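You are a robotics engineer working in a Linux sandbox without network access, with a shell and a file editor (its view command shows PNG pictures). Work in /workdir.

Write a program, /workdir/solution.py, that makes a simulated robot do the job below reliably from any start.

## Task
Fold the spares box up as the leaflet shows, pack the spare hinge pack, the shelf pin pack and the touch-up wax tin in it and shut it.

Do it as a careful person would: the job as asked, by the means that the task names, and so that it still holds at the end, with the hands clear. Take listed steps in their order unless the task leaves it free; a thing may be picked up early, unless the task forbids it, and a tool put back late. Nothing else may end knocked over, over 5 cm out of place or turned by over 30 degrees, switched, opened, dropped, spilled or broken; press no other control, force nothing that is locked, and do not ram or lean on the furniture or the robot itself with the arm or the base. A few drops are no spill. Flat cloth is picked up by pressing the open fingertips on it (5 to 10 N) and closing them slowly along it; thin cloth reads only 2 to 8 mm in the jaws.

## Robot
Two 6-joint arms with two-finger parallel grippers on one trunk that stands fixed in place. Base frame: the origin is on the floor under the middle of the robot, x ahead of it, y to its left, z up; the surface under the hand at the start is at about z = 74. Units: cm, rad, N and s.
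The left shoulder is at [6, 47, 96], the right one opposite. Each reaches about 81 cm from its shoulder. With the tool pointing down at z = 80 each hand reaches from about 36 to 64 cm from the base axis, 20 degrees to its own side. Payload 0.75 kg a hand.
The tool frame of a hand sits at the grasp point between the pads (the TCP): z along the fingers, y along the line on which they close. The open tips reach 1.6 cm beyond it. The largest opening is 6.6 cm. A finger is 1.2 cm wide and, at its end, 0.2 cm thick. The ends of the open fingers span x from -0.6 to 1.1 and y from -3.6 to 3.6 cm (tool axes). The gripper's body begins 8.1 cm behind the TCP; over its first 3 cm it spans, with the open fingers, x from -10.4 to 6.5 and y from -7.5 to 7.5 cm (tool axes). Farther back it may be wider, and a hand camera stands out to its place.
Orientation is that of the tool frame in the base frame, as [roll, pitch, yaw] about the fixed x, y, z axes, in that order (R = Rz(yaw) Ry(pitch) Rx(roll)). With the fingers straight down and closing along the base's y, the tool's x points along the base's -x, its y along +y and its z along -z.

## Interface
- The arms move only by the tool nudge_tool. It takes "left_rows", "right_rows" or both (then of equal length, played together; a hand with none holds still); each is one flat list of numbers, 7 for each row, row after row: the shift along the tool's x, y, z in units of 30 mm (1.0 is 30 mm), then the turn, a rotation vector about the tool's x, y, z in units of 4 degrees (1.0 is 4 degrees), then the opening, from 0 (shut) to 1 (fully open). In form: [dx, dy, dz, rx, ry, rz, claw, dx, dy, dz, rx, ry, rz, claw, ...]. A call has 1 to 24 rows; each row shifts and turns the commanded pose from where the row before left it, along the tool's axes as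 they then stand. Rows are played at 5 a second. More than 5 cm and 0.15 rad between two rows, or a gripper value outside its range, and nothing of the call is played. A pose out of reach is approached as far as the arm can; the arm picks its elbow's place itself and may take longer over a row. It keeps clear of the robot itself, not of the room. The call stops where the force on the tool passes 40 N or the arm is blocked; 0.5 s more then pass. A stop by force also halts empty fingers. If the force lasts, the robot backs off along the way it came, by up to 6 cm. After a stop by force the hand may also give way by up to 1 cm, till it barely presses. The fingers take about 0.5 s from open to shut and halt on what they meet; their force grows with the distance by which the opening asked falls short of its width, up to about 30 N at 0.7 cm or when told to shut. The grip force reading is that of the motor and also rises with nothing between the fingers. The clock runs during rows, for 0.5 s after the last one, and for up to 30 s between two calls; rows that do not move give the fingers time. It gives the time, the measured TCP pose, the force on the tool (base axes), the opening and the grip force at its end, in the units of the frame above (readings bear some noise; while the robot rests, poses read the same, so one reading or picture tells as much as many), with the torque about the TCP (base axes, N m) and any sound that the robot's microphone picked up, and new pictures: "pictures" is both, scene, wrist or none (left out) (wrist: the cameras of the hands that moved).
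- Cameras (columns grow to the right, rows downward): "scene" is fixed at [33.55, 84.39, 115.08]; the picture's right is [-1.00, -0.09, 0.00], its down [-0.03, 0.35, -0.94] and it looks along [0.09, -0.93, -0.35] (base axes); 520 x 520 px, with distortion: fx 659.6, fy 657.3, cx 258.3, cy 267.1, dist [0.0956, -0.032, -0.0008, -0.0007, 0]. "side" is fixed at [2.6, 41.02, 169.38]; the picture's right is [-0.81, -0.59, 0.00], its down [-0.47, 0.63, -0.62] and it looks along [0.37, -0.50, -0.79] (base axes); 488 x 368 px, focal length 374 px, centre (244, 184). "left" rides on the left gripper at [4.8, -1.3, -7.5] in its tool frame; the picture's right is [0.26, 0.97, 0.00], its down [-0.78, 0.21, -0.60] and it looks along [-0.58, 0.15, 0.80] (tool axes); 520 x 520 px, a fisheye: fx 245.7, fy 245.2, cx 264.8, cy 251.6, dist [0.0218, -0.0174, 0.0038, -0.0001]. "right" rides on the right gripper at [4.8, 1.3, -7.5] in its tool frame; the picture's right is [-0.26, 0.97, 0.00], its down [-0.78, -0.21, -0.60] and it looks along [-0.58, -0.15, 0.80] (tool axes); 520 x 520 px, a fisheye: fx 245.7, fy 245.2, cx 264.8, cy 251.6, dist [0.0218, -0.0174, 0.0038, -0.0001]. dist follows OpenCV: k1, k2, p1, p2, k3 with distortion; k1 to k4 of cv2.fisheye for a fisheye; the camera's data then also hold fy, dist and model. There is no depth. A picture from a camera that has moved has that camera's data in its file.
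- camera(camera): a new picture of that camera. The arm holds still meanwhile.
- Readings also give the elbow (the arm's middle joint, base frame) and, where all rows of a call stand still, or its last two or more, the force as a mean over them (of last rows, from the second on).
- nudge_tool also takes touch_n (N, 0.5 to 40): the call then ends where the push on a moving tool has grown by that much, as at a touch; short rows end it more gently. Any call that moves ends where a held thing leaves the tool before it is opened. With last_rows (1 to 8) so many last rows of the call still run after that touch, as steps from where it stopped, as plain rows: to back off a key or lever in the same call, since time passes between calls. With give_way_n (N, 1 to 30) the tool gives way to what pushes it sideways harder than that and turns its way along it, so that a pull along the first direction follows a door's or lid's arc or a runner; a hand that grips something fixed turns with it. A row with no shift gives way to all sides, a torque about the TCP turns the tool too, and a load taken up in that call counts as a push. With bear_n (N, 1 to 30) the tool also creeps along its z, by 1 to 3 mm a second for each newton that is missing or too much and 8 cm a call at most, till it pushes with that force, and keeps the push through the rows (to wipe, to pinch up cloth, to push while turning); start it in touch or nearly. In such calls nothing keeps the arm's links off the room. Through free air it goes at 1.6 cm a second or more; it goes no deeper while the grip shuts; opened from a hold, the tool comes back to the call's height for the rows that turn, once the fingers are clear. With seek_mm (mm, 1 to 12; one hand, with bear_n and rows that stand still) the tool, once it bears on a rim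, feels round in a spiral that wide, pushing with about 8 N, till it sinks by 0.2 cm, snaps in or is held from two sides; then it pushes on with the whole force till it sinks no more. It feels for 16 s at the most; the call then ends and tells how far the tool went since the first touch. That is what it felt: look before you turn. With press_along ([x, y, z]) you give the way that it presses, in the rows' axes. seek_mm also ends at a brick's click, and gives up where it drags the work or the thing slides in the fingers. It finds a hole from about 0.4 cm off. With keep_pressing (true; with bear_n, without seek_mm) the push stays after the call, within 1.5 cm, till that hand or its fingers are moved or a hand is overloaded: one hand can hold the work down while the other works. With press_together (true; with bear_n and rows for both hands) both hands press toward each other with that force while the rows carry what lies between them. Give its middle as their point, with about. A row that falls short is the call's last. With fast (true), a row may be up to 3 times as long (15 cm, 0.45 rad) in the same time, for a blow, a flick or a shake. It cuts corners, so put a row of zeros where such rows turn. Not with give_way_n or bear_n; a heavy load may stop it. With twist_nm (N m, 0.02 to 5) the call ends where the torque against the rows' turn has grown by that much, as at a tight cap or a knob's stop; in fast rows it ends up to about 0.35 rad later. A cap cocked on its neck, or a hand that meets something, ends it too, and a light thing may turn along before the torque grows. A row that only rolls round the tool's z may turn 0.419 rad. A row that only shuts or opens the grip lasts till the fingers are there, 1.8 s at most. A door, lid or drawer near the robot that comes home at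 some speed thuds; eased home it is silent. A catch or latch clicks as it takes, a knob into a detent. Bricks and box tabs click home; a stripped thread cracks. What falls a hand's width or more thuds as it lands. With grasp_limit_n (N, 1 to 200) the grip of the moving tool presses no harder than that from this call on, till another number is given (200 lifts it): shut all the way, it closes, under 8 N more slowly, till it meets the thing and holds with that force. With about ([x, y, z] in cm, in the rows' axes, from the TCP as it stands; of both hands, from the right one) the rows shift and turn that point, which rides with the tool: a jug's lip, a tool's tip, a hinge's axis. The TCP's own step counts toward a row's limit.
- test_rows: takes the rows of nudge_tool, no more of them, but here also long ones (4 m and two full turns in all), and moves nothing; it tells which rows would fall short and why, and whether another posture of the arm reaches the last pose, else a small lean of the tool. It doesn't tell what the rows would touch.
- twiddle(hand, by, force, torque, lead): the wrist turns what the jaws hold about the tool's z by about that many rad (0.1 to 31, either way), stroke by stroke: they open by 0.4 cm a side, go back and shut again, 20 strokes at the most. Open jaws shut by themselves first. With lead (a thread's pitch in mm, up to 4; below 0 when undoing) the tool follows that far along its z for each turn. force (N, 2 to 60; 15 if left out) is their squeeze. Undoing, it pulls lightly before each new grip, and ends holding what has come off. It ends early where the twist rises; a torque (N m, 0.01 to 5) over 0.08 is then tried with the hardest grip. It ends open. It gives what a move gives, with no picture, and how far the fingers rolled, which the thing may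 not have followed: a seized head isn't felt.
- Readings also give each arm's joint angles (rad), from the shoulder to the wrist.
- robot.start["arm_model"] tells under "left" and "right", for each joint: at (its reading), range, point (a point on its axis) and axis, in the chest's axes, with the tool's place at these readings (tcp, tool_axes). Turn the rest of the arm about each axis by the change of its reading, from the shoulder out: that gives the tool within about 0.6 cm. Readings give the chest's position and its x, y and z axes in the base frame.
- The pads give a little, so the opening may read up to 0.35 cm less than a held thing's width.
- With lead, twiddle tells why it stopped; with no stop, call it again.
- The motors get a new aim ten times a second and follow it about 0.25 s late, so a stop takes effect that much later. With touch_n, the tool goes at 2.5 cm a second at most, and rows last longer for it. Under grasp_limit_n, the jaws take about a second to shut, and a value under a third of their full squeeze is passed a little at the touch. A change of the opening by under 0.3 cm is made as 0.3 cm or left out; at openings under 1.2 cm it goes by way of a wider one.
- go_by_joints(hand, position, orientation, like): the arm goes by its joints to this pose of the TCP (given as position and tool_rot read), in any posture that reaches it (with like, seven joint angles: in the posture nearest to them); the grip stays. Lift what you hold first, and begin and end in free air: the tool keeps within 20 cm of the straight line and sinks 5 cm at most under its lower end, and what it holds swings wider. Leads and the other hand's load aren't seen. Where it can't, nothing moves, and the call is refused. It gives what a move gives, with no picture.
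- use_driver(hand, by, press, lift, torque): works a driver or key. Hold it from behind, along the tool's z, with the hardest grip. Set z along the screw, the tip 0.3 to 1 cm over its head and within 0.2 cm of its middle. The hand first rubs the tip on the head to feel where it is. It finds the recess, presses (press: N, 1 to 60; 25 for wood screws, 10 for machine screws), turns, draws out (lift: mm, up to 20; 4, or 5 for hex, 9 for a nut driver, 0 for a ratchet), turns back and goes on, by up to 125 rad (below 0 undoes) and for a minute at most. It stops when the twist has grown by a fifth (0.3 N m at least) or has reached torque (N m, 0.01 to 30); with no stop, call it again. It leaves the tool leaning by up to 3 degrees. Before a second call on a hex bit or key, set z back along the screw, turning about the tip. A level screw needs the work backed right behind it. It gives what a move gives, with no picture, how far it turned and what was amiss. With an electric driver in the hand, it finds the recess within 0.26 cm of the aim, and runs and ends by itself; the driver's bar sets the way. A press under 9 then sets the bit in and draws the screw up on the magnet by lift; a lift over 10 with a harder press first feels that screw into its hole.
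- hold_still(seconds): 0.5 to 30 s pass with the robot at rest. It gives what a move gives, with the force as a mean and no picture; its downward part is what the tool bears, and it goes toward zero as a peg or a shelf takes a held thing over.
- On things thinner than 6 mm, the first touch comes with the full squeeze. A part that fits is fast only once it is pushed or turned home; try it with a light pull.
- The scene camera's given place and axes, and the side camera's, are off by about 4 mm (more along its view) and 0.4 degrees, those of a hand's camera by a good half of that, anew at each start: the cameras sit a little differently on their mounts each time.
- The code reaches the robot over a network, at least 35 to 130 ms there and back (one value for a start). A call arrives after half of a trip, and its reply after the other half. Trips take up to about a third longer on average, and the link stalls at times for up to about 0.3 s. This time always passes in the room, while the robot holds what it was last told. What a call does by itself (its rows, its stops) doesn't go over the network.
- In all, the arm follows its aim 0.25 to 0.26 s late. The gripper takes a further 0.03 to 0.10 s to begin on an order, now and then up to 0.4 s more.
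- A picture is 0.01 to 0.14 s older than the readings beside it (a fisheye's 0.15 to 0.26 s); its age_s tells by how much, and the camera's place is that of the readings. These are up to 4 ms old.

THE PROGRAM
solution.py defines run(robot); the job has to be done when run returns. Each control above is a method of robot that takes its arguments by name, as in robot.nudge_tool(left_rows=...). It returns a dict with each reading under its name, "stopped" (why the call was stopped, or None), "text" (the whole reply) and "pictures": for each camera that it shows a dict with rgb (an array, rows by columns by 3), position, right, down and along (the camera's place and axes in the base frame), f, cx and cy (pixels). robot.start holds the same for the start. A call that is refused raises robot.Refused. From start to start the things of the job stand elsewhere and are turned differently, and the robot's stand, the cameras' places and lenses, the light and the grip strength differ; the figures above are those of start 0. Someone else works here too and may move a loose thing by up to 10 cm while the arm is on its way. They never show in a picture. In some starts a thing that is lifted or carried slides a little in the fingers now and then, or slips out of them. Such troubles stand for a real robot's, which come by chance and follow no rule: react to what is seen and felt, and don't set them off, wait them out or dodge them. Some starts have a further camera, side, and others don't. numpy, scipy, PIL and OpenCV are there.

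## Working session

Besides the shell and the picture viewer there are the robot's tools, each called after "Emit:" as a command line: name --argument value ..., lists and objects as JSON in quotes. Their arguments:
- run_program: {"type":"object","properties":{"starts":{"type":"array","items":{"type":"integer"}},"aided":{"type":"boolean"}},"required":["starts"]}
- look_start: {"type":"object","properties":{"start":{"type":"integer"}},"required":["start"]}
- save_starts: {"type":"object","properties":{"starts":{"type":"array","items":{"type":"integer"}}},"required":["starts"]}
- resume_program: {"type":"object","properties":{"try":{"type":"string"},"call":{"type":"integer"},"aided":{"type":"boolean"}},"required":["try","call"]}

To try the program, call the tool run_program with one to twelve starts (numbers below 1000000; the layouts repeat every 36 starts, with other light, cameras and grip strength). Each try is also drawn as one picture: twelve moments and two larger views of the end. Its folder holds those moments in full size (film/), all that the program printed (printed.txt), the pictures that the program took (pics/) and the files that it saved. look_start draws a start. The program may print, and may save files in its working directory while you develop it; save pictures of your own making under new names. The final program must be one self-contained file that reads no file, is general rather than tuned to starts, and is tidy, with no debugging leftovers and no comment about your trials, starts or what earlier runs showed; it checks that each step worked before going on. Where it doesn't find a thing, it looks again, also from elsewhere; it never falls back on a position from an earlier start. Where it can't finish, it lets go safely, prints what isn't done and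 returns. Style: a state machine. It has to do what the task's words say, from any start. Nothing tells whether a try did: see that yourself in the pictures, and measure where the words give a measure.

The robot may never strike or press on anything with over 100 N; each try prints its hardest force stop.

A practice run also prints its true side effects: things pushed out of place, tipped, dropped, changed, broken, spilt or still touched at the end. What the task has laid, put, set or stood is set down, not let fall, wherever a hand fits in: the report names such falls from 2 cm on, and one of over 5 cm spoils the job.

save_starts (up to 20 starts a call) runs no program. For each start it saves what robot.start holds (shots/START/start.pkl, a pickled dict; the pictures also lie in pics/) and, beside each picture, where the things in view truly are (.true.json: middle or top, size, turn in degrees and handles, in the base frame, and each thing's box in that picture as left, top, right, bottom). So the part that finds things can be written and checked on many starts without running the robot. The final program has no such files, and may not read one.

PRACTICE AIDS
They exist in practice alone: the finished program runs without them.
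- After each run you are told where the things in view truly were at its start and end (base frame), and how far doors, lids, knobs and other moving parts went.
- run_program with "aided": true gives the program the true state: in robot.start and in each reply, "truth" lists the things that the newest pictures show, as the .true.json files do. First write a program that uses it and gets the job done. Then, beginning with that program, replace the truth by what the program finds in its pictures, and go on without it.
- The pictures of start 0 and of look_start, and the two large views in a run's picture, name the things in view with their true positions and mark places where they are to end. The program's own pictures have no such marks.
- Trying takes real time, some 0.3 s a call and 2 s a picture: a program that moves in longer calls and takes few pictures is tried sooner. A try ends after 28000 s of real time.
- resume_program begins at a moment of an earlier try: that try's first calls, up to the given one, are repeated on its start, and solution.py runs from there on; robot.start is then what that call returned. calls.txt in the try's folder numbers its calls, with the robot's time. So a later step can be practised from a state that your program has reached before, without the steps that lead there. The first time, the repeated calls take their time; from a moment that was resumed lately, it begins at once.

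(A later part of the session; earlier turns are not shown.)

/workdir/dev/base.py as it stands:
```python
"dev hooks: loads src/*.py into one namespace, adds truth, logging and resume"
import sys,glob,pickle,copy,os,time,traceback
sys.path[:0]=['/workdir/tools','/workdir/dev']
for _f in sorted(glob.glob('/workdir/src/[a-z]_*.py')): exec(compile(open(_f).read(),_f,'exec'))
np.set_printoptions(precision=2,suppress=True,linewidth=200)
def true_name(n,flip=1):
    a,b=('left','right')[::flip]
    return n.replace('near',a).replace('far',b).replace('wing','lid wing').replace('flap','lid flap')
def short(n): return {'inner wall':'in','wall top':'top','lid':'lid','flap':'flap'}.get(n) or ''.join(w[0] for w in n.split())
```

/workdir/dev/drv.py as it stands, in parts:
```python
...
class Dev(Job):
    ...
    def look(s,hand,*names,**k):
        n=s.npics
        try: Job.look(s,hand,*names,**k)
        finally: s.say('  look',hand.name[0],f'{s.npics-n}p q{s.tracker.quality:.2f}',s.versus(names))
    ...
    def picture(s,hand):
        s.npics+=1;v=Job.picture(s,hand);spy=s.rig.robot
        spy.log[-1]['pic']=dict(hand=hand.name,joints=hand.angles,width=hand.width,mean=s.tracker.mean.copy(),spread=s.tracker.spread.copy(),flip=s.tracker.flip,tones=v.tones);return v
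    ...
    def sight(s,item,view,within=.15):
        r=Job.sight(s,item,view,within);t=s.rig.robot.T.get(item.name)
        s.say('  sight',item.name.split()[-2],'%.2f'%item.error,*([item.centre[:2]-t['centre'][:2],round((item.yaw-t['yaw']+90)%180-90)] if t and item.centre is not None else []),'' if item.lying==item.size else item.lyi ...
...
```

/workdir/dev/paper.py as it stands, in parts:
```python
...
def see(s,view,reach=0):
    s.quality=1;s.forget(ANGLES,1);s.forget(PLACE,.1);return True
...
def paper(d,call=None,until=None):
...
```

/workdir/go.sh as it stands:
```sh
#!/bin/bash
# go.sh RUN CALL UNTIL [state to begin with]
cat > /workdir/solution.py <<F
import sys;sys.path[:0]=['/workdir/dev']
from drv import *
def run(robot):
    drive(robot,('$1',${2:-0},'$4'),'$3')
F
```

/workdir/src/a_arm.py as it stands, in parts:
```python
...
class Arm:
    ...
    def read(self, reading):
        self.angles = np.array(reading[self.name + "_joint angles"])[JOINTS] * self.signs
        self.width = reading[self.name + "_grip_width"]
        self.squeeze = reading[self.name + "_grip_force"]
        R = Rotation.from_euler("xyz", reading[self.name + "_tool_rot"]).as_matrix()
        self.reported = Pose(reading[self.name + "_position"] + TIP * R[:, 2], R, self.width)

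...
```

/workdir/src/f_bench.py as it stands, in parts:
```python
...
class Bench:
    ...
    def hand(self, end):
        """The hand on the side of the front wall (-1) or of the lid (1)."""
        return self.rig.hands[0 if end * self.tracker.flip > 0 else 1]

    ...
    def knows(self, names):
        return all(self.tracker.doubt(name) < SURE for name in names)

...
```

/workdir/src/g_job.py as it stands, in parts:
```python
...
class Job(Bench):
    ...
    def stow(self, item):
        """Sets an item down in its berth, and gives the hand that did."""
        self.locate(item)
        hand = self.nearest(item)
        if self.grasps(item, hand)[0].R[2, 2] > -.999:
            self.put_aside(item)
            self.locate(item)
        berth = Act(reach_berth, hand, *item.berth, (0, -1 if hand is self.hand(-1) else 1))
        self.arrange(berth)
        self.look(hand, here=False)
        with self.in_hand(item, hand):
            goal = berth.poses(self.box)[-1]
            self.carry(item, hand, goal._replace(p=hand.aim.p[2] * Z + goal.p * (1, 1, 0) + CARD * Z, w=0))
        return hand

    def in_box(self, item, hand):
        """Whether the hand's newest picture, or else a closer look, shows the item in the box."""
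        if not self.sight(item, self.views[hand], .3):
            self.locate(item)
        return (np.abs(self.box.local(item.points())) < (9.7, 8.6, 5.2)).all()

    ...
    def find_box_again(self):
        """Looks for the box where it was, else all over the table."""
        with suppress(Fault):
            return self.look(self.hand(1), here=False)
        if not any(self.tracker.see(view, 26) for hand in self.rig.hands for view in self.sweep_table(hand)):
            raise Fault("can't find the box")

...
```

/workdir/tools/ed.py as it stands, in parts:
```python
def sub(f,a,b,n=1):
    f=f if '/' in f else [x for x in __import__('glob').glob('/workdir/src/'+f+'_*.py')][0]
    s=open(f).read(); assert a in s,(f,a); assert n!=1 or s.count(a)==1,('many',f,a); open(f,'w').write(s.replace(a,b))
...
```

```bash
cd /workdir && cat src/f_bench.py
```

```text
# ---------------------------------------------------------------------------------- the bench

EYE = np.array([4.8, 0, -9.1])      # about where a hand's camera is, in tool axes from the tips
REACH = 59.                         # from shoulder to wrist, with the elbow still well bent
CRAMPED = 26.                       # this near its shoulder, an arm is too stiff for work on the table
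SLIDE = 2.2                         # how far an item may slide down in the fingers and still be held
HOME = np.array([38., -4, 0])       # where the box is within easy reach of both hands
WALL, COVER = ("front wall", "wall top", "inner wall"), ("back wall", "lid", "flap")
WALL_GRIPS = {"front wall": (0, -8.33, ((-1, 0), (1, 0))),
              "near side": (-9.65, 0, ((0, 1), (0, -1))), "far side": (9.65, 0, ((0, 1), (0, -1)))}


class Act:
    """A move with the hand that is to make it."""

    def __init__(self, move, hand, *details):
        self.move, self.hand, self.details = move, hand, details

    def creases(self):
        """The creases that the move works."""
        if self.move in (lift_front_wall, break_wall_top, roll_wall_over, lock_wall):
            return WALL[::2]
        if self.move in (raise_back_wall, crease_lid, bring_lid_over):
            return COVER
        return [detail for detail in self.details if isinstance(detail, str)]

    def rehearse(self, box):
        ghost = Ghost(self.hand)
        self.move(box, ghost, *self.details)
        return ghost

    def poses(self, box):
        return self.rehearse(box).poses


Plan = namedtuple("Plan", "cost carrier in_the_way")


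def sample(poses):
    return poses[::max(1, len(poses) // 14)] + poses[-1:]


def leeway(hand, poses, shifts=np.zeros((1, 3))):
    """How much nearer to its platform the robot would let the hand come at these poses."""
    return PLATFORM.gap(hand_points([hand.reckoned(pose) for pose in poses]), shifts) - 1.1


def peering(eye, target, camera):
    """The open hand with its camera at `eye`, pointing at the target."""
    R = axes(np.subtract(target, eye), camera)
    return Pose(eye - R @ EYE, R, OPEN)


class Bench:
    """What is on the table, and how to get about, look at things and find room to work."""

    def __init__(self, robot):
        self.rig = Rig(robot)
        self.tracker = Tracker(self.rig.hands)
        self.items = items()
        self.solids, self.edge, self.bare = [PLATFORM], None, None
        self.views = {}         # each hand's newest picture
        self.holders = set()    # the hands that are holding the box
        self.packed = set()

    @property
    def box(self):
        return self.tracker.box

    @property
    def loose(self):
        return [item for item in self.items if item.centre is not None and item not in self.packed]

    def hand(self, end):
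        """The hand on the side of the front wall (-1) or of the lid (1)."""
        return self.rig.hands[0 if end * self.tracker.flip > 0 else 1]

    def other(self, hand):
        return self.rig.hands[hand is self.rig.hands[0]]

    # ------------------------------------------------------------------ getting about

    def relief(self, without=None):
        """A function that gives the height of the highest thing near each of some points."""
        points = np.vstack([box.cloud() for box in self.tracker.likely_boxes()]
                           + [item.points() for item in self.items if item.centre is not None and item is not without])
        heights = np.full((200, 200), TABLE, np.float32)

        def cells(at):
            return tuple(np.clip(np.rint(at[:, :2] + (50, 100)), 0, 199).astype(int).T)

        np.maximum.at(heights, cells(points), points[:, 2])
        heights = cv2.dilate(heights, cv2.getStructuringElement(cv2.MORPH_ELLIPSE, (7, 7)))
        return lambda at: heights[cells(at)]

    def clearance(self, hand, poses, cargo=NOTHING):
        """By how much a hand at these poses keeps off the furniture and the other hand."""
        other, points = self.other(hand), hand_points(poses, cargo)
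        elbow, wrist = other.forward(other.angles + other.offset)[2][2:4]
        body = np.vstack([hand_points([other.pose]), np.linspace(elbow, wrist, 10)])
        return min(cKDTree(body).query(points)[0].min() - 3, leeway(hand, poses)[0],
                   *(solid.gap(points)[0] - .8 for solid in self.solids))

    def route(self, hand, goal, item=None, cargo=NOTHING):
        """A path through free air to above the goal, as low as the things on the table allow."""
        start, relief, headroom = hand.aim, self.relief(item), 1.2 + SLIDE * bool(item)
        ways = [[start, goal]]
        for x, z in ((34, 0), (28, 0), (34, 90), (28, 98)):
            stops = [pose._replace(p=np.array([x, pose.p[1], max(z, start.p[2], goal.p[2])]))
                     for pose in (start, goal)]
            ways += [[start, stops[0], stops[1], goal],
                     [start, stops[0], stops[0]._replace(R=goal.R), goal],
                     [start, stops[1]._replace(R=start.R), stops[1], goal]]
        best = min(-.7, self.clearance(hand, [start], cargo) - .5), None
        for stops in ways:
            try:
                path = [start] + [pose for a, b in zip(stops, stops[1:]) for pose in hand.sweep(a, b)]
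            except Fault:
                continue
            clouds = [hand_points([pose], cargo) for pose in path]
            heights = maximum_filter1d([pose.p[2] + (relief(cloud) + headroom - cloud[:, 2]).max()
                                        for pose, cloud in zip(path, clouds)], 3)
            path = [raised(pose, max(height, pose.p[2]) - TABLE) for pose, height in zip(path, heights)]
            if all(hand.inverse(pose) is not None for pose in path):
                clear = self.clearance(hand, path[1:], cargo)
                best = max(best, (clear, path), key=lambda way: way[0])
                if clear > 0:
                    break
        if best[1] is None:
            raise Fault(f"no free way for the {hand.name} hand to {np.round(goal.p)}")
        return best[1]

    def travel(self, hand, goal):
        if strides(hand.aim, goal, .3, 1) > 1 or hand.aim.w != goal.w:
            hand.play(self.route(hand, goal) + [goal], rest=0)

    def park(self, hand):
        if hand not in self.holders:
            side = np.sign(hand.shoulder[1])
            self.travel(hand, Pose(np.array([30, 40 * side, 96]), axes(-Z, -X), OPEN))

    def free(self, hand):
        """Lets go of the card and draws the hand back into free air."""
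        hand.relax()
        points = hand_points([hand.pose])
        with suppress(Fault):
            if (points[:, 2] - self.relief()(points)).min() < 2 or hand.width > .1 and hand.squeeze > 3:
                hand.grip(min(OPEN, hand.width + 2 * (hand.width > .1)), rest=3)
                hand.shift(7 * unit(Z - hand.aim.R[:, 2]), step=1.)
        with suppress(Fault):
            hand.anchor()

    # ------------------------------------------------------------------ looking

    def picture(self, hand):
        aim = hand.aim
        hand.play([aim], rest=2)
        if strides(hand.pose, aim, .8, 3) > 1:
            hand.anchor()
            hand.go(aim, rest=3)
        picture = self.rig.robot.camera(camera=hand.name)["pictures"][hand.name]
        self.views[hand] = View(hand, picture, hand in self.views and self.views[hand].tones)
        return self.views[hand]

    def vantages(self, hand, target, distance, tilts):
        """Poses in free air from which the hand's camera sees the target, each with its joints' way there."""
        box, relief, now = self.box, self.relief(), hand.angles + hand.offset
        for tilt in tilts:
            for bearing in range(0, 360, 60) if tilt else [0]:
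                eye = target + distance * box.way(sin(tilt) * sin(bearing), sin(tilt) * cos(bearing), cos(tilt))
                for camera in ((-1, 0), (0, 1), (0, -1), (1, 0)):
                    pose = peering(eye, target, box.way(*camera))
                    q, points = hand.inverse(pose), hand_points([pose])
                    if (q is not None and q[4] > .4 and abs(q[5]) < 2.6 and self.clearance(hand, [pose]) > 1
                            and (points[:, 2] - relief(points)).min() > 1.5):
                        yield pose, np.abs(q - now).sum()

    def tour(self, hand, ranked, count):
        """Takes pictures from the first few of these poses that differ well from each other."""
        been = []
        for pose in ranked:
            if len(been) < count and all(strides(pose, old, 8, 50) > 1 for old in been):
                try:
                    path = self.route(hand, pose)
                except Fault:
                    continue
                been.append(pose)
                hand.play(path + [pose], rest=0)
                yield self.picture(hand)

    def knows(self, names):
        return all(self.tracker.doubt(name) < SURE for name in names)

    def look(self, hand, *names, here=True):
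        """Finds the box's place and the angles of these creases; from elsewhere if need be."""
        if here and self.tracker.see(self.picture(hand)) and self.knows(names):
            return
        box = self.box
        rim = box.rim()[0][np.isin(SHAPE.panel, [0, *map(NAMES.index, names)])]
        target = (2 * rim[-len(rim) // 3:].mean(0) + box.origin) / 3 if names else box.at(0, 0, 3)
        for hand in [hand] + [self.other(hand)] * (not self.holders):
            self.park(self.other(hand))
            for distance in (23, 33):
                options = [(self.tracker.worth(self.views[hand].imagined(pose), names) - .5 * way, pose)
                           for pose, way in self.vantages(hand, target, distance, (0, 20, 40))]
                options.sort(key=lambda option: -option[0])
                for view in self.tour(hand, [pose for _, pose in options], 2):
                    if self.tracker.see(view, 13) and self.knows(names):
                        return
        raise Fault("can't make out the " + (" and the ".join(names) or "box"))

    def perform(self, act):
        """Goes to where a move begins, makes sure of the box's place from there, and makes it."""
        self.park(self.other(act.hand))
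        self.travel(act.hand, act.poses(self.box)[0])
        if not self.tracker.see(self.picture(act.hand)):
            self.look(act.hand, here=False)
        if self.slack([act], self.box)[0] < -1.4 or not self.feasible([act], self.box, .02):
            raise Fault("the box has been moved")
        self.travel(act.hand, act.poses(self.box)[0])
        box = self.box
        self.tracker.loosen(.25 if self.holders else .5, {})
        try:
            return act.move(box, act.hand, *act.details)
        except Fault:
            self.tracker.loosen(1, dict.fromkeys(act.creases(), 20))
            raise

    @contextmanager
    def holding(self, act):
        """One hand holds the box down meanwhile."""
        self.perform(act)
        self.holders.add(act.hand)
        yield
        lifted = act.hand.aim._replace(p=act.hand.aim.p + 9 * Z)
        if self.clearance(act.hand, [act.hand.aim, lifted]) < 1:
            self.park(self.other(act.hand))
        let_go(act.hand)
        self.holders.remove(act.hand)

    # ------------------------------------------------------------------ finding room

    def traces(self, acts, box, stops=()):
        """The points that the hands pass, and those that the box passes."""
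        return (np.vstack([hand_points(sample(act.poses(box))) for act in acts] + [NOTHING]),
                np.vstack([place.cloud()[::2] for place in (box, *stops)]))

    def slack(self, acts, box, shifts=np.zeros((1, 3)), stops=()):
        """For each shift of the box, how many cm of room and reach these acts have to spare."""
        hands, card = self.traces(acts, box, stops)
        feet = [place.at(u, v) for place in (box, *stops) for u in (-7, 7) for v in (-8, 14)]
        spare = [solid.gap(points, shifts) - margin
                 for solid in self.solids for points, margin in ((hands, 1.1), (card, .4))]
        spare.append(self.edge.gap(np.vstack([hands[hands[:, 2] < TABLE + .7], feet]), shifts) - 1)
        for act in acts:
            hand, ghost = act.hand, act.rehearse(box)
            wrists = np.array([pose.p - hand.hand * pose.R[:, 2] for pose in ghost.poses]) - hand.shoulder
            tips = np.array([pose.p for pose in ghost.poses]) - hand.shoulder
            spare += [REACH - np.linalg.norm(wrists + shifts[:, None], axis=2).max(1),
                      (np.linalg.norm((tips + shifts[:, None])[..., :2], axis=2).min(1) - CRAMPED) / 4,
                      leeway(hand, sample(ghost.pushes), shifts) - .7]
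        return np.min(spare, 0)

    def feasible(self, acts, box, margin=.08):
        """Whether the joints' ranges allow these acts, with a margin (rad)."""
        for act in acts:
            angles = [act.hand.inverse(pose, margin) for pose in act.poses(box)]
            if any(q is None or q[4] < .12 + margin for q in angles) or np.abs(np.diff(angles, axis=0)).max() > 4:
                return False
        return True

    def in_the_way(self, acts, box, stops=()):
        points = np.vstack(self.traces(acts, box, stops))
        return {item for item in self.loose if item.solid().gap(points)[0] < 1.2}

    def carriers(self, place):
        """The acts that might take the box to a place."""
        box = self.box
        walls = [name for name in WALL_GRIPS if 75 < box[name] < 105]
        if "front wall" in walls:
            walls = ["front wall"]
        for along, lean, end, name in itertools.product((0, 5), (0, 20), (-1, 1), walls):
            u, v, cameras = WALL_GRIPS[name]
            for camera in cameras:
                yield Act(slide, self.hand(end), place, u - along * (not u), v + end * along * (not v), camera, lean)
        if not walls:
            for v, lean in ((6, 12), (6, 28), (0, 20), (12, 20), (-6, 20), (18, 20)):
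                for end in (-1, 1):
                    yield Act(drag, self.hand(end), place, end, v, lean)

    def carrier(self, place, stops):
        """The act that has the most room for taking the box to a place, and how many cm it lacks."""
        box, best = self.box, (None, 1.1)
        enough = min(0, self.slack([], box)[0])
        for act in self.carriers(place):
            lack = max(0, enough - self.slack([act], box, stops=stops)[0])
            if lack < best[1] and self.feasible([act], box):
                best = act, lack
            if best[1] < .2:
                break
        return best

    def plan(self, acts, bother=2):
        """The cheapest way to get room for these acts: where to take the box and what to put aside."""
        box = self.box
        best = Plan(np.inf, None, set())
        spare = self.slack(acts, box)[0]
        if spare > -.8 and self.feasible(acts, box):
            blocking = self.in_the_way(acts, box)
            best = Plan(8 * len(blocking) + 40 * max(0, -spare), None, blocking)
            if best.cost == 0:
                return best
        turnable = any(75 < box[name] < 105 for name in WALL_GRIPS)
        home = HOME * (1, box.flip, 1)
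        shifts = np.array([(x, y, 0) for x in np.arange(27, 52, .75) for y in np.arange(-28, 22, 2.)]) - home
        options = []
        for yaw in np.arange(-36, 37, 4.) if turnable else box.place[2:]:
            turned = box.moved(home + (0, 0, yaw))
            places, spare = turned.place + shifts, self.slack(acts, turned, shifts)
            points = np.vstack(self.traces(acts, turned))
            costs = (bother + 4 * np.maximum(0, 1.5 - spare) + 40 * np.maximum(0, -spare)
                     + sum(8 * (item.solid().gap(points, shifts) < 2) for item in self.loose)
                     + .1 * np.linalg.norm((places - box.place) * (1, 1, .3), axis=1)
                     + .15 * np.linalg.norm((places - home) * (1, 1, .5), axis=1))
            options += [(cost, place) for cost, place, fits in zip(costs, places, spare > -.8) if fits]
        for cost, place in sorted(options, key=lambda option: option[0])[:120:2]:
            if cost < best.cost and self.feasible(acts, box.moved(place)):
                stops = waypoints(box, place)[::-3]
                carrier, lack = self.carrier(place, stops)
                if carrier:
                    there = self.in_the_way(acts, box.moved(place))
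                    underway = self.in_the_way([carrier], box, stops)
                    best = min(best, Plan(cost + 10 * lack + 8 * len(underway - there), carrier, there | underway),
                               key=lambda plan: plan.cost)
        return best

    def arrange(self, *acts, then=()):
        """Makes room for these acts, and for those that follow if it can, by moving the box and the items."""
        if not acts:
            return
        for bother in (2, 2, 8, 20, 40, 60):
            plan = self.plan(acts + then, bother)
            if then and plan.cost > 40:
                plan = min(plan, self.plan(acts, bother), key=lambda option: option.cost)
            if plan.cost == np.inf:
                raise Fault("no room to work")
            for item in plan.in_the_way:
                self.put_aside(item)
            if not plan.carrier:
                return
            self.perform(plan.carrier)
            self.tracker.mean[PLACE] = plan.carrier.details[0]
            self.tracker.forget(PLACE, [2, 2, 6])
            self.look(plan.carrier.hand)
        raise Fault("the box won't go where there is room")

    # ------------------------------------------------------------------ the loose things

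    def sweep_table(self, hand):
        """Pictures of the table from high up: the middle, the back, the front and the hand's own end."""
        side = np.sign(hand.shoulder[1])
        self.park(self.other(hand))
        for eye, target in (((33, 8, 114), (39, 0)), ((35, 12, 114), (58, 0)), ((33, 14, 112), (24, 4)),
                            ((34, 38, 114), (37, 42)), ((38, 38, 114), (62, 38))):
            self.travel(hand, peering(np.array(eye) * (1, side, 1), (target[0], target[1] * side, TABLE), -X))
            yield self.picture(hand)

    def sight(self, item, view, within=.15):
        """Whether the picture shows the item well enough to grasp it."""
        self.tracker.place_camera(view)
        item.error = np.inf
        item.spot(view)
        return item.error < within

    def locate(self, item):
        """Finds an item: where it was last seen, else all over the table."""
        for within in (.15, .25, .35):
            if item.centre is not None:
                hand = self.nearest(item)
                self.park(self.other(hand))
                for distance in (24, 34):
                    options = sorted(self.vantages(hand, item.centre, distance, (0, 20, 38)),
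                                     key=lambda option: option[1] + 5 * option[0].R[2, 2])
                    before = item.centre
                    views = self.tour(hand, [pose for pose, _ in options], 2)
                    if any(self.sight(item, view, within) for view in views):
                        return
                if item.error < np.inf and np.linalg.norm(item.centre - before) > 3:
                    continue
            item.error = np.inf
            for hand in self.rig.hands:
                for view in self.sweep_table(hand):
                    item.spot(view)
        raise Fault("can't find the " + item.name)

    def nearest(self, item):
        return min(self.rig.hands, key=lambda hand: np.linalg.norm(hand.shoulder - item.centre))

    def grasps(self, item, hand):
        """The most upright poses in which the hand can take the item across its width, the best first."""
        others = [other.solid() for other in self.loose if other is not item]
        card = cKDTree(self.box.cloud())
        yaws = item.yaw + np.arange(0, 360, 30 if item.round else 180)
        for lean, roll in sorted(itertools.product(range(0, 41, 8), (0, 6, 12)), key=lambda t: t[0] + 2.5 * t[1]):
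            centre = item.centre + (max(.6, item.lying[2] - 2.2) + .6 * sin(lean) + 2.3 * sin(roll)) * Z
            found = []
            for yaw, ahead, aside in itertools.product(yaws, {lean, -lean}, {roll, -roll}):
                along, across, _ = spin(Z, yaw).T
                pose = Pose(centre, axes(along * sin(ahead) + across * sin(aside) - Z * cos(lean), along), OPEN)
                points, q = hand_points([pose]), hand.inverse(pose)
                if (q is not None and abs(q[5]) < 2.8 and self.clearance(hand, [pose]) > 0
                        and np.linalg.norm(pose.p - hand.hand * pose.R[:, 2] - hand.shoulder) < REACH + .5):
                    room = min(card.query(points)[0].min() - .5, *(s.gap(points)[0] for s in others), 1)
                    found.append((abs(q[5]) - 4 * room, pose))
            if found:
                return [pose for _, pose in sorted(found, key=lambda option: option[0])]
        raise Fault("can't reach the " + item.name)

    def approach(self, item, hand):
        """Brings the hand right above an item, looks at it from there and gives the pose for grasping it."""
        for _ in range(4):
            self.park(self.other(hand))
            aimed, before = self.grasps(item, hand)[0], item.centre
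            self.travel(hand, drawn_back(aimed, 9))
            if not self.sight(item, self.picture(hand)):
                self.locate(item)
            if np.linalg.norm(item.centre - before) < 1.5:
                self.park(self.other(hand))
                self.travel(hand, drawn_back(aimed, 9))
                return min(self.grasps(item, hand), key=lambda pose: strides(pose, aimed, 1, 1))
        raise Fault(f"the {item.name} won't keep still")

    def pick(self, item, hand):
        """Takes hold of an item, after a last look with the fingers about to pass it."""
        doubted = None
        for _ in range(4):
            grasp = self.approach(item, hand)
            hand.go(drawn_back(grasp, item.lying[2] + 1))
            hand.settle(grasp.R[:, :2].T, .2)
            view = self.picture(hand)
            self.tracker.place_camera(view)
            if item.stays(view) or doubted is not None and np.linalg.norm(item.centre - doubted) < .7:
                break
            doubted = item.centre
            hand.go(drawn_back(grasp, 9))
        else:
            raise Fault(f"the {item.name} won't keep still")
        hand.go(grasp, step=.8)
        if hand.pose.p[2] > grasp.p[2] + 1:
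            raise Fault("a finger has landed on the " + item.name)
        hand.grip(0, rest=4, grasp_limit_n=20)
        hand.relax()
        if not -.8 < hand.width - item.lying[1] < .5:
            raise Fault("missed the " + item.name)

    def carry(self, item, hand, goal):
        """Carries the held item low over the table and sets it down with the hand at `goal`.

        The grip is eased for the last of the way, so that an item that has slid down can slide back.
        """
        start, width = hand.aim, hand.width
        cargo = (item.points() - start.p) @ start.R
        path = self.route(hand, goal, item, cargo)
        try:
            hand.play(path + glide(path[-1], [goal._replace(p=goal.p + SLIDE * Z)], 1.2), carrying=True)
            hand.settle((X, Y), .2)
            hand.grip(0, rest=3, grasp_limit_n=5)
            hand.go(goal, step=.3, carrying=True)
        finally:
            shift = goal.R @ start.R.T
            item.centre = (hand.pose.p + shift @ (item.centre - start.p)) * (1, 1, 0) + TABLE * Z
            item.yaw += np.degrees(turn_of(shift)[2])
        if hand.width < width - 1:
            raise Fault("lost the " + item.name)
        hand.grip(min(OPEN, width + 1), rest=3)
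        hand.relax()
        hand.shift(-8 * goal.R[:, 2], step=1.2, rest=0)

    @contextmanager
    def in_hand(self, item, hand):
        """Picks an item up, and puts it back if it can't be set down as planned."""
        self.pick(item, hand)
        origin = hand.aim
        try:
            yield
        except Fault:
            if hand.squeeze > 3 and hand.width > item.lying[1] - 1:
                self.carry(item, hand, origin)
            raise

    def put_aside(self, item):
        """Sets an item down on bare table, out of the way of the box and within easy reach."""
        self.locate(item)
        hand = self.nearest(item)
        with self.in_hand(item, hand):
            self.carry(item, hand, self.free_spot(item, hand))

    def free_spot(self, item, hand):
        start = hand.aim
        taken = cKDTree(np.vstack([self.box.cloud(), *(o.points() for o in self.loose if o is not item)]))
        ring = np.array([(7 * cos(a), 7 * sin(a), 0) for a in range(0, 360, 30)])
        spots = [np.array([x, y * np.sign(hand.shoulder[1]), TABLE])
                 for x in range(30, 56, 3) for y in range(24, 60, 3)]
        spots = [spot for spot in spots if (self.bare.query(spot + ring)[0] < 1).mean() > .85
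                 and taken.query(spot)[0] > 9.5 and all(solid.gap(spot + ring + 6 * Z)[0] > 3 for solid in self.solids)]
        spots.sort(key=lambda spot: .15 * np.linalg.norm(spot - item.centre) - min(abs(spot[1]), 50))
        along = unit(start.R[:, 0] * (1, 1, 0))
        level = axes(start.R[:, 2] - np.cross(Z, along) * (np.cross(Z, along) @ start.R[:, 2]), along)
        for spot in spots:
            goal = Pose(spot + (start.p - item.centre), level, 0)
            if hand.inverse(goal) is not None and self.clearance(hand, [goal]) > 0:
                return goal
        raise Fault("nowhere to put the " + item.name)
```

```bash
cd /workdir && cat src/d_room.py; cat tools/room.py; cat dev/drv.py
```

```text
# ---------------------------------------------------------------------------------- the room

class Solid:
    """A convex obstacle: what lies behind all of its faces, each given by a normal and a point."""

    def __init__(self, *faces):
        self.normals = np.array([normal for normal, _ in faces])
        self.offsets = np.array([normal @ point for normal, point in faces])

    def gap(self, points, shifts=np.zeros((1, 3))):
        """The least distance of the points, for each shift of them."""
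        inside = (self.normals @ points.T).astype(np.float32)[:, None]
        moved = (shifts @ self.normals.T - self.offsets).astype(np.float32).T[..., None]
        return (inside + moved).max(0).min(1, initial=99)


PLATFORM = Solid((X, 17 * X), (Z, 83.3 * Z), (-Z, 78.3 * Z))      # on which the arms stand

# corners of the gripper's rail, wrist, fisheye and camera mount, in tool axes from the tips
BODY = np.array([(x, y, -up) for xs, ys, ups in (
    ((-2.3, 2.3), (-7.5, -3.7, 3.7, 7.5), (9.1, 11.4)), ((-3.5, 3.5), (-4, 4), (15, 22)),
    ((6.5,), (-3, 3), (8.2, 12)), ((-5, -11), (-3, 3), (12.6, 16.6)))
    for x in xs for y in ys for up in ups])
NOTHING = np.zeros((0, 3))


def hand_points(poses, cargo=NOTHING):
    return np.vstack([pose.p + np.vstack([finger(pose.w), finger(pose.w) * (1, -1, 1), BODY, cargo]) @ pose.R.T
                      for pose in poses])


def table_evidence(views, box, points):
    """How white (1) or wooden (-1) these points look on the whole, leaving the box aside."""
    total = count = 0
    for view in views:
        value = view.read(view.whiteness, view.project(points), order=0)
        value *= np.isinf(box.hits(view.eye, points).max(0))
        total, count = total + value, count + (value != 0)
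    return total / np.maximum(count, 1)


def find_table_edge(views, box):
    """What lies short of the table's near edge, as an obstacle to anything that needs the table."""
    points = np.array([(x, y, TABLE) for x in np.arange(12, 40, .5) for y in np.arange(-40, 41, 2.)])
    white = table_evidence(views, box, points)
    white[SHAPE.label(box.local(points)) >= 0] = -1
    ways = [spin(Z, yaw) @ X for yaw in np.arange(-24, 25, 1.5)]
    _, way, x = max(((np.sum(white[(points - x * X) @ way < 0]), way, x)
                     for way in ways for x in np.arange(6, 38, .5)), key=lambda edge: edge[0])
    return Solid((way, x * X))


def find_leaflet(views, box):
    """The leaflet, which stands like an easel behind the box, from its white lower border."""
    across = np.linspace(-20, 20, 21)
    inside = [(h * .4, s, h) for s in across for h in (.4, 1.)] + \
             [(h * .4, s, h) for s in (-20.3, 20.3) for h in range(2, 12)]
    outside = [(d, s, 0) for s in across for d in (-.5, -1.5)] + \
              [(h * .4, s, h) for s in (-22.5, 22.5) for h in np.arange(.5, 5.5, .5)]
    points = np.array(inside + outside)
    signs = np.repeat([1, -1], [len(inside), len(outside)])
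    images = []
    for view in views:
        blank = np.zeros(view.blind.shape, np.uint8)
        for k, panel in enumerate(PANELS.values()):
            corners = np.column_stack([panel.outline, 0 * panel.outline[:, 0]])
            cv2.fillPoly(blank, [view.project(corners @ box.turns[k].T + box.shifts[k]).astype(np.int32)], 1)
        images.append(np.where(cv2.dilate(blank, np.ones((5, 5))), -1, view.whiteness))
    best = np.array([64., 0, 0])
    for reach, steps in (((22, 30, 32), (1.5, 3, 4)), ((1.5, 3, 4), (.3, .6, .8))):
        xs, ys, yaws = (np.arange(c - r, c + r + .01, s) for c, r, s in zip(best, reach, steps))
        feet = np.array([(x, y, TABLE) for x in xs for y in ys])
        scores = np.array([sum(view.read(image, view.project(feet[:, None] + points @ spin(Z, yaw).T), order=0)
                               for view, image in zip(views, images)) @ signs for yaw in yaws])
        yaw, foot = np.unravel_index(scores.argmax(), scores.shape)
        best = np.array([*feet[foot, :2], yaws[yaw]])
    if scores.max() < .3 * len(points) * len(views):
        return None
    foot, (back, along, _) = np.array([*best[:2], TABLE]), spin(Z, best[2]).T
    return Solid((Z * sin(19) - back * cos(19), foot), (along, foot + 21.5 * along),
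                 (-along, foot - 21.5 * along), (back, foot + 20 * back), (Z, foot + 27 * Z))


class Item:
    """A thing to be packed: its looks, its place in the box and where it was last seen."""

    def __init__(self, name, size, berth, tint):
        self.name, self.size, self.berth, self.tint = name, size, berth, tint
        self.round = size[0] == size[1]
        self.centre, self.yaw, self.lying, self.error = None, 0., size, np.inf

    def corners(self, centre, yaw, lying, lowest=0.):
        """The corners of the item, standing on `centre` with this length, width and height."""
        plan = [(x, y) for x in (-1, 1) for y in (-1, 1)]
        if self.round:
            plan = [(cos(a), sin(a)) for a in range(0, 360, 20)]
        points = np.array([(x / 2, y / 2, z) for x, y in plan for z in (lowest, 1)])
        return centre + (points * lying) @ spin(Z, yaw).T

    def points(self):
        return self.corners(self.centre, self.yaw, self.lying)

    def solid(self):
        length, width, _ = spin(Z, self.yaw).T * np.array(self.lying)[:, None] / 2
        return Solid((Z, self.centre + self.lying[2] * Z),
                     *((unit(way), self.centre + way) for way in (length, -length, width, -width)))

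    def outlines(self, view):
        """The convex outlines (pixels) of the patches of the item's colour."""
        shades = np.log(view.colour + .03).transpose(2, 0, 1)
        mask = (self.tint(*shades) & (view.hidden == 0)).astype(np.uint8)
        mask = cv2.morphologyEx(mask, cv2.MORPH_CLOSE, np.ones((5, 5)))
        patches = cv2.findContours(mask, cv2.RETR_EXTERNAL, cv2.CHAIN_APPROX_SIMPLE)[0]
        hulls = sorted(map(cv2.convexHull, patches), key=cv2.contourArea)[-3:]
        return [hull[:, 0].astype(float) for hull in hulls if cv2.contourArea(hull) > 60]

    def sighting(self, view):
        """The best fit of the item's shape to a patch: error (cm), centre, yaw and how it lies.

        Blur shrinks a patch a little all round, and glare or a finger may take a corner off it.
        """
        ways = np.array([(cos(a), sin(a)) for a in range(0, 360, 15)]).T
        length, width, height = self.size
        shapes = [(self.size, 0, 0), (self.size, 1, 0)] if self.round else \
            [(self.size, 0, 0), ((length, height, width), 0, .05), ((width, height, length), 0, .05)]
        best = np.inf, None, 0, None
        for outline in self.outlines(view):
            flat = view.on_plane(outline, TABLE + height)
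            middle, (a, b), yaw = cv2.minAreaRect(flat[:, :2].astype(np.float32))
            if not (12 < middle[0] < 90 and abs(middle[1]) < 75 and max(a, b) < 2.5 * length):
                continue
            scale = np.linalg.norm(view.eye - flat.mean(0)) / view.focus[0]
            for lying, lowest, odds in shapes:
                def excess(place):
                    corners = self.corners(np.array([*place[:2], TABLE]), place[2], lying, lowest)
                    pixels = (view.project(corners) @ ways).max(0) - (outline @ ways).max(0)
                    return scale * (pixels - np.clip(np.median(pixels), 0, 3))

                def misfit(place):
                    gaps = excess(place)
                    return np.minimum(gaps, .2 * np.arctan(gaps / .2))

                for start in (yaw, yaw + 90)[:1 if self.round else 2]:
                    fit = least_squares(misfit, [*middle, start], x_scale=[1, 1, 10], max_nfev=20)
                    gaps = np.sort(excess(fit.x))
                    error = np.sqrt(np.mean(gaps[:18] ** 2)) + .02 * gaps[-1] + odds
                    if error < best[0]:
                        best = error, np.array([*fit.x[:2], TABLE]), fit.x[2], lying
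        return best

    def stays(self, view):
        """Whether the picture shows the item's top where it was last seen."""
        top = view.project(self.corners(self.centre, self.yaw, np.subtract(self.lying, (1.8, 1.8, 0)), 1))
        return any(all(cv2.pointPolygonTest(outline.astype(np.float32), tuple(pixel), False) > 0 for pixel in top)
                   for outline in self.outlines(view))

    def spot(self, view):
        """Notes the item's place if the picture shows it better than the pictures before."""
        sighting = self.sighting(view)
        if sighting[0] < min(self.error, .9):
            self.error, self.centre, self.yaw, self.lying = sighting


def is_blue(red, green, blue):
    return (red < green - .12) & (blue > green + .12)


def is_red(red, green, blue):
    return red > green + .42


def is_green(red, green, blue):
    return (red + blue < 2 * green - .17) & (np.abs(red - blue) < .2) & (green > -1.7)


def items():
    return [Item("spare hinge pack", (9.5, 5., 2.4), (3.6, 0), is_blue),
            Item("shelf pin pack", (6., 4.2, 2.2), (-3.8, -3.4), is_red),
            Item("touch-up wax tin", (4.8, 4.8, 2.4), (-3.8, 3.7), is_green)]
"python3 tools/room.py RUN [call]: paper run; on 'no room' print what limits"
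import sys;sys.path[:0]=['/workdir/dev']
from paper import *
import paper as P
def parts(j,acts,box,stops=()):
    points,card=j.traces(acts,box,stops);o=dict(plat=j.solids[0].gap(points)[0]-1.1,leaf=j.solids[1].gap(points)[0]-1.1,card=j.solids[1].gap(card)[0]-.4,cplat=j.solids[0].gap(card)[0]-.4)
    for a in acts:
        g=a.rehearse(box);w=np.array([p.p-a.hand.hand*p.R[:,2] for p in g.poses])-a.hand.shoulder
        o[a.move.__name__+' reach']=REACH-np.linalg.norm(w,axis=1).max();o[a.move.__name__+' lee']=leeway(a.hand,sample(g.pushes))[0]-.7
    return {k:round(float(v),1) for k,v in o.items() if v<1}
def arrange(j,*acts,**k):
    try: Job.arrange(j,*acts,**k)
    except Fault:
        box=j.box;print('NO ROOM',[(a.move.__name__,a.details[:1]) for a in acts],np.round(box.place,1),parts(j,acts,box),'leaflet',np.round(j.solids[1].offsets,1),np.round(j.solids[1].normals[3],2))
        home=HOME*(1,box.flip,1);shifts=np.array([(x,y,0) for x in np.arange(27,52,.75) for y in np.arange(-28,22,2.)])-home
        for yaw in sorted({-24,-16,-8,0,8,16,24,round(box.place[2])}):
            t=box.moved(home+(0,0,yaw));s=j.slack(acts,t,shifts);pl=t.place+shifts[s.argmax()]
            print(yaw,'%.1f'%s.max(),(s>-.8).sum(),pl,parts(j,acts,box.moved(pl)),j.feasible(acts,box.moved(pl)))
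            if s.max()>-.8:
                st=waypoints(box,pl)[::-3];print('     here %.1f'%j.slack([],box)[0],[(c.hand.name[0],round(j.slack([c],box,stops=st)[0],1),j.feasible([c],box)) for c in j.carriers(pl)])
        raise
Paper.arrange=arrange
P.paper(*P.args)
"dev driver: runs the job with truth printed beside the estimates"
from base import *
import base
LOUD=False
def trace(*a):
    if LOUD: print(*a)
    with open('trace.txt','a') as f: print(*a,file=f)
class Spy:
    def __init__(s,robot): s.robot=robot;s.start=robot.start;s.Refused=robot.Refused;s.n=0;s.pics=0;s.T={};s.log=[];s.note(robot.start);s.time=robot.start['time_s']
    def note(s,r):
        s.fresh=set()
        for t in r.get('truth') or []: n=t['name'].replace('spares box ','');s.T[n]=t;s.fresh.add(n)
    def __getattr__(s,name):
        f=getattr(s.robot,name)
        def call(**kw):
            if s.log and 'arms' in s.log[-1] and hasattr(base,'JOB'):
                for h in base.JOB.rig.hands: s.log[-1]['arms'][h.name].update(aim=h.aim,command=h.command)
            r=f(**kw);s.n+=1;s.note(r);s.time=r.get('time_s',s.time)
            s.log.append(dict(kind=name,time=s.time,T=dict(s.T),r={k:v for k,v in r.items() if k not in('pictures','truth')}));return r
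        return call
class Dev(Job):
    quiet=False
    def say(s,*a):
        trace(f'#{s.rig.robot.n}',*a)
    def versus(s,names=None):
        spy=s.rig.robot;box=s.box;out=[]
        for n in CREASES:
            t=spy.T.get(true_name(n,box.flip));e=box[n]
            if t is None: 
                if n in (names or ()):out.append(f'{short(n)}={e:.0f}')
            elif n in (names or ()) or (names is None and abs(t['now'])>1.5) or (abs(e-t['now'])>8 and true_name(n,box.flip) in spy.fresh and s.tracker.doubt(n)<4):
                out.append(f"{short(n)}={e:.0f}/{t['now']:.0f}"+('' if true_name(n,box.flip) in spy.fresh else '?'))
        t=spy.T.get('spares box')
        return ' '.join(out)+' @%.1f,%.1f,%.0f'%tuple(box.place)+(' e%.1f,%.1f,%.0f'%(box.place[0]-t['centre'][0],box.place[1]-t['centre'][1],(box.place[2]-t['yaw']+90)%180-90) if t else '')
    def look(s,hand,*names,**k):
        n=s.npics
        try: Job.look(s,hand,*names,**k)
        finally: s.say('  look',hand.name[0],f'{s.npics-n}p q{s.tracker.quality:.2f}',s.versus(names))
    npics=0
    def picture(s,hand):
        s.npics+=1;v=Job.picture(s,hand);spy=s.rig.robot
        spy.log[-1]['pic']=dict(hand=hand.name,joints=hand.angles,width=hand.width,mean=s.tracker.mean.copy(),spread=s.tracker.spread.copy(),flip=s.tracker.flip,tones=v.tones);return v
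    def perform(s,act):
        s.say(act.move.__name__,act.hand.name[0],*[np.round(d,1) if not isinstance(d,str) else d for d in act.details[:1 if act.move in(prise,slide,drag) else 0]]);return Job.perform(s,act)
    def step(s):
        state=s.state
        def spied():
            try: return state()
            except Fault as e:
                s.say('FAULT',str(e)[:150],[f'{x.name}:{x.lineno}' for x in traceback.extract_tb(e.__traceback__)[1:]]);raise
        class W:
            __name__=state.__name__
            def __call__(w): s.state=state;return spied()
        s.state=W();Job.step(s)
    def put_aside(s,item): s.say('aside',item.name);Job.put_aside(s,item)
    def sight(s,item,view,within=.15):
        r=Job.sight(s,item,view,within);t=s.rig.robot.T.get(item.name)
        s.say('  sight',item.name.split()[-2],'%.2f'%item.error,*([item.centre[:2]-t['centre'][:2],round((item.yaw-t['yaw']+90)%180-90)] if t and item.centre is not None else []),'' if item.lying==item.size else item.lying);return r
    def snapshot(s):
        spy=s.rig.robot;d=dict(s.__dict__);d['state']=s.state.__name__;d['failed']=None;d['faults']=Counter();s.rig.robot=None;s.rig.reading={k:v for k,v in s.rig.reading.items() if k not in('pictures','truth')}
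        d['views']={h:copy.copy(v) for h,v in s.views.items()}
        for v in d['views'].values(): v.colour=v.card=v.whiteness=None
        pickle.dump(d,open(f'snap_{spy.n:04d}_{d["state"]}.pkl','wb'));s.rig.robot=spy
def drive(robot,FROM=None,until=None,cls=Dev):
    global LOUD
    spy=Spy(robot);LOUD=robot.start['time_s']>0
    if robot.start['time_s']>0:
        j=cls.__new__(cls);f=sorted(glob.glob(f'/workdir/runs/{FROM[0]}*/snap_{FROM[1]:04d}_*.pkl'))[0];j.__dict__.update(pickle.load(open(f,'rb')));j.rig.robot=spy;j.state=getattr(j,FROM[2] if len(FROM)>2 and FROM[2] else j.state);spy.n=FROM[1];j.failed=None;j.faults=Counter()
    else: j=cls(spy)
    base.JOB=j
    try:
        while j.state and j.state.__name__!=until:
            name=j.state.__name__;t=time.time();trace(f'== {name} #{spy.n} t={spy.time:.0f}',j.versus() if j.edge else '')
            if j.edge and name not in('recover','give_up'):j.snapshot()
            j.step()
        if j.state:j.snapshot()
        trace('END',j.versus(),spy.n,j.npics);print('END',spy.n,j.npics,'gap %.0f'%lid_gap(j.box))
    except Exception as e: print('EXC',repr(e)[:200],[f'{x.name}:{x.lineno}' for x in traceback.extract_tb(e.__traceback__)[1:]])
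    finally: pickle.dump(spy.log,open('log.pkl','wb'))
    return j
def resume(robot,run,call,cls=Dev):
    spy=Spy(robot);j=cls.__new__(cls);f=glob.glob(f'/workdir/runs/{run}*/snap_{call:04d}_*.pkl')[0];j.__dict__.update(pickle.load(open(f,'rb')));j.rig.robot=spy;j.state=getattr(j,j.state);spy.n=call;j.failed=None;j.faults=Counter()
    base.JOB=j;return j
def tru(name):
    j=base.JOB;t=j.rig.robot.T.get(true_name(name,j.box.flip));return t['now'] if t else np.nan
def force(hand):
    return np.array([e for e in base.JOB.rig.robot.log if hand.name+'_force' in e['r']][-1]['r'][hand.name+'_force'])
_take=Rig.take
def take(s,reply):
    _take(s,reply)
    if hasattr(s.robot,'log'): s.robot.log[-1]['arms']={h.name:dict(aim=h.aim,pose=h.pose,command=h.command,reported=h.reported,load=h.load,trim=h.trim,q=h.angles,offset=h.offset,stand=h.stand,heading=h.heading,meant=h.meant) for h in s.hands}
Rig.take=take
_stays=Item.stays
def stays(s,view):
    r=_stays(s,view)
    if not r: trace('  stays? no',s.name)
    return r
Item.stays=stays
def short(n):
    return {'far wing':'fW','near wing':'nW','flap':'flap','lid':'lid','inner wall':'in','wall top':'top'}.get(n) or ''.join(w[0] for w in n.split())
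```

```bash
cd /workdir && cat tools/ed.py && cat dev/paper.py && PYTHONPATH=tools python3 - <<'E'
from ed import *
sub('f','''        """Finds the box's place and the angles of these creases; from elsewhere if need be."""
        if here and self.tracker.see(self.picture(hand)) and self.knows(names):
            return
''','''        """Finds the box's place and the angles of these creases, from elsewhere if need be; gives the picture."""
        if here and self.tracker.see(self.picture(hand)) and self.knows(names):
            return self.views[hand]
''')
sub('f','''                    if self.tracker.see(view, 13) and self.knows(names):
                        return
''','''                    if self.tracker.see(view, 13) and self.knows(names):
                        return view
''')
sub('g','''    def in_box(self, item, hand):
        """Whether the hand's newest picture, or else a closer look, shows the item in the box."""
        if not self.sight(item, self.views[hand], .3):
''','''    def in_box(self, item, view):
        """Whether this picture, or else a closer look, shows the item in the box."""
        if not self.sight(item, view, .3):
''')
sub('g','''                self.look(hand, here=False)
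                due = self.packed | {item}
                self.packed = {thing for thing in due if self.in_box(thing, hand)}
''','''                view, due = self.look(hand, here=False), self.packed | {item}
                self.packed = {thing for thing in due if self.in_box(thing, view)}
''')
sub('g','''            return self.look(self.hand(1), here=False)
        if not any''','''            self.look(self.hand(1), here=False)
            return
        if not any''')
E
sed -i 's/        try: Job.look(s,hand,\*names,\*\*k)/        try: return Job.look(s,hand,*names,**k)/' dev/drv.py; ls runs/092_start49 | head -30
```

```text
def sub(f,a,b,n=1):
    f=f if '/' in f else [x for x in __import__('glob').glob('/workdir/src/'+f+'_*.py')][0]
    s=open(f).read(); assert a in s,(f,a); assert n!=1 or s.count(a)==1,('many',f,a); open(f,'w').write(s.replace(a,b))
def cut(f,a,b,new):
    "replace from the start of a up to (not including) b"
    f=f if '/' in f else [x for x in __import__('glob').glob('/workdir/src/'+f+'_*.py')][0]
    s=open(f).read(); assert s.count(a)==1,('count',s.count(a),a); i=s.index(a); k=s.index(b,i+1) if b else len(s); open(f,'w').write(s[:i]+new+s[k:])
"paper run from a snapshot: perfect tracking, the box does what is expected. python3 dev/paper.py RUNDIR [call] [until]"
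import sys;sys.path[:0]=['/workdir/dev']
from drv import *
import drv,base
drv.trace=print
class Fake:
    Refused=RuntimeError;n=0;T={};fresh=set();time=0;rows=0
    def hold_still(s,seconds): s.time+=seconds;s.n+=1
    def __init__(s): s.log=[{}]
def play(s,paths,rest=1,carrying=False,**o):
    n=max(map(len,paths.values()))+rest;s.robot.n+=(n+23)//24;s.robot.time+=n*.2+.7*((n+23)//24)
    for arm,path in paths.items():
        full=glide(arm.aim,path,3,6.7)
        for p in full:
            q=arm.solve(p)
            pts=hand_points([p])
            for k,sol in enumerate(JOB.solids):
                g=sol.gap(pts)[0]
                if g<0: JOB.warn(f'hits solid {k} {g:.1f}')
            if pts[:,2].min()<TABLE-.7: JOB.warn('under table %.1f'%pts[:,2].min())
            if JOB.other(arm) not in paths:
                d=cKDTree(hand_points([JOB.other(arm).pose])).query(pts)[0].min()
                if d<1.5: JOB.warn(f'hands {d:.1f}')
        arm.angles=q-arm.offset;arm.aim=path[-1];arm.width=path[-1].w if path[-1].w>0 else min(arm.width,JOB.held)
        if 'grasp_limit_n' in o and o['grasp_limit_n']==10: arm.width=5.6;arm.squeeze=8
Rig.play=play;Rig.take=lambda s,r:None
def see(s,view,reach=0):
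    s.quality=1;s.forget(ANGLES,1);s.forget(PLACE,.1);return True
Tracker.see=see;Item.stays=lambda s,v:True
class Paper(Dev):
    held=0.;warned=None
    def warn(s,m):
        k=(s.doing,m.split()[:-1])
        if k!=s.warned: print('   !!',s.doing,m)
        s.warned=k
    def picture(s,hand):
        s.npics+=1;hand.play([hand.aim],rest=2);s.rig.robot.n+=1;v=s.views[hand].imagined(hand.aim);return v
    def look(s,hand,*names,**k): Job.look(s,hand,*names,**k)
    def perform(s,act):
        s.doing=act.move.__name__;t=time.time()
        if VERB or act.move in(slide,drag):s.say(act.move.__name__,act.hand.name[0],*[np.round(d,1) if not isinstance(d,str) else d for d in act.details[:3]])
        Job.perform(s,act);s.doing='after '+s.doing
        if act.move is lock_wall:s.rig.clicks+=2
        return .8
    def sight(s,item,view,within=.15): item.error=.1;return True
    def pick(s,item,hand):
        s.held=item.lying[1];s.doing='pick';Job.pick(s,item,hand);s.held=0;R=hand.aim.R
        if R[2,2]>-.999: print('   grasp',item.name,np.round(item.centre[:2]),'lean %.0f roll %.0f'%(np.degrees(np.arcsin(R[2,0])),np.degrees(np.arcsin(R[2,1]))))
    def carry(s,item,hand,goal): s.held=item.lying[1];s.doing='carry';Job.carry(s,item,hand,goal);s.held=0
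    def snapshot(s):pass
VERB='-v' in sys.argv;args=[a for a in sys.argv[1:] if a!='-v']
def paper(d,call=None,until=None):
    global JOB
    f=sorted(glob.glob(f'/workdir/runs/{d}*/snap_{int(call):04d}_*.pkl' if call else f'/workdir/runs/{d}*/snap_*.pkl'))[0]
    j=JOB=Paper.__new__(Paper);j.__dict__.update(pickle.load(open(f,'rb')));j.rig.robot=Fake();j.state=getattr(j,j.state);j.doing='';t0=time.time()
    print(f[14:],np.round(j.box.place,1))
    try:
        while j.state and j.state.__name__!=until:
            name=j.state.__name__;t=time.time();j.state=j.state()
            if VERB:print('==',name,'done #%d t=%.0f cpu %.1f'%(j.rig.robot.n,j.rig.robot.time,time.time()-t))
    except Fault as e: print('   FAULT in',name,e,[f'{x.name}:{x.lineno}' for x in traceback.extract_tb(e.__traceback__)[1:]])
    print('   end #%d t=%.0f pics %d cpu %.0f'%(j.rig.robot.n,j.rig.robot.time,j.npics,time.time()-t0),np.round(j.box.place,1));return j
if __name__=='__main__': paper(*args)
calls.txt
film
film.png
log.pkl
pics
printed.txt
snap_0079_sides.pkl
snap_0227_crease_inner_wall.pkl
snap_0257_ears.pkl
snap_0396_front_wall.pkl
snap_0474_back_wall.pkl
snap_0529_lid_flaps.pkl
snap_0716_pack.pkl
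snap_0805_lift_lid.pkl
snap_0834_shut.pkl
snap_0855_tuck.pkl
snap_0885_check.pkl
solution.py
trace.txt
```

```bash
cd /workdir && python3 - <<'E'
s=open('dev/paper.py').read()
s=s.replace("def look(s,hand,*names,**k): Job.look(s,hand,*names,**k)","def look(s,hand,*names,**k): return Job.look(s,hand,*names,**k)")
open('dev/paper.py','w').write(s)
E
cat dev/base.py | head -30; time python3 tools/room.py 092_start49 2>&1 | tail; ./go.sh 092_start49 716 lift_lid
```

```text
"dev hooks: loads src/*.py into one namespace, adds truth, logging and resume"
import sys,glob,pickle,copy,os,time,traceback
sys.path[:0]=['/workdir/tools','/workdir/dev']
for _f in sorted(glob.glob('/workdir/src/[a-z]_*.py')): exec(compile(open(_f).read(),_f,'exec'))
np.set_printoptions(precision=2,suppress=True,linewidth=200)
def true_name(n,flip=1):
    a,b=('left','right')[::flip]
    return n.replace('near',a).replace('far',b).replace('wing','lid wing').replace('flap','lid flap')
def short(n): return {'inner wall':'in','wall top':'top','lid':'lid','flap':'flap'}.get(n) or ''.join(w[0] for w in n.split())
092_start49/snap_0079_sides.pkl [43.1 -9.  15.2]
#0 drag r [39.8 -8.  15.2] -1 6
#65 slide r [34.5 -6.   0. ] -9.6 0
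#188 slide r [39.8 -6.   4. ] -9.6 0
   !! break_wall_top hands 0.6
#351 slide r [39. -6.  8.] 0 -8.3
#459 slide r [39. -6. -4.] 0 -8.3
   !! fold_over hands 1.5
   end #693 t=1480 pics 116 cpu 20 [39. -6. -4.]
real	0m20.632s
user	0m18.139s
sys	0m2.663s
```

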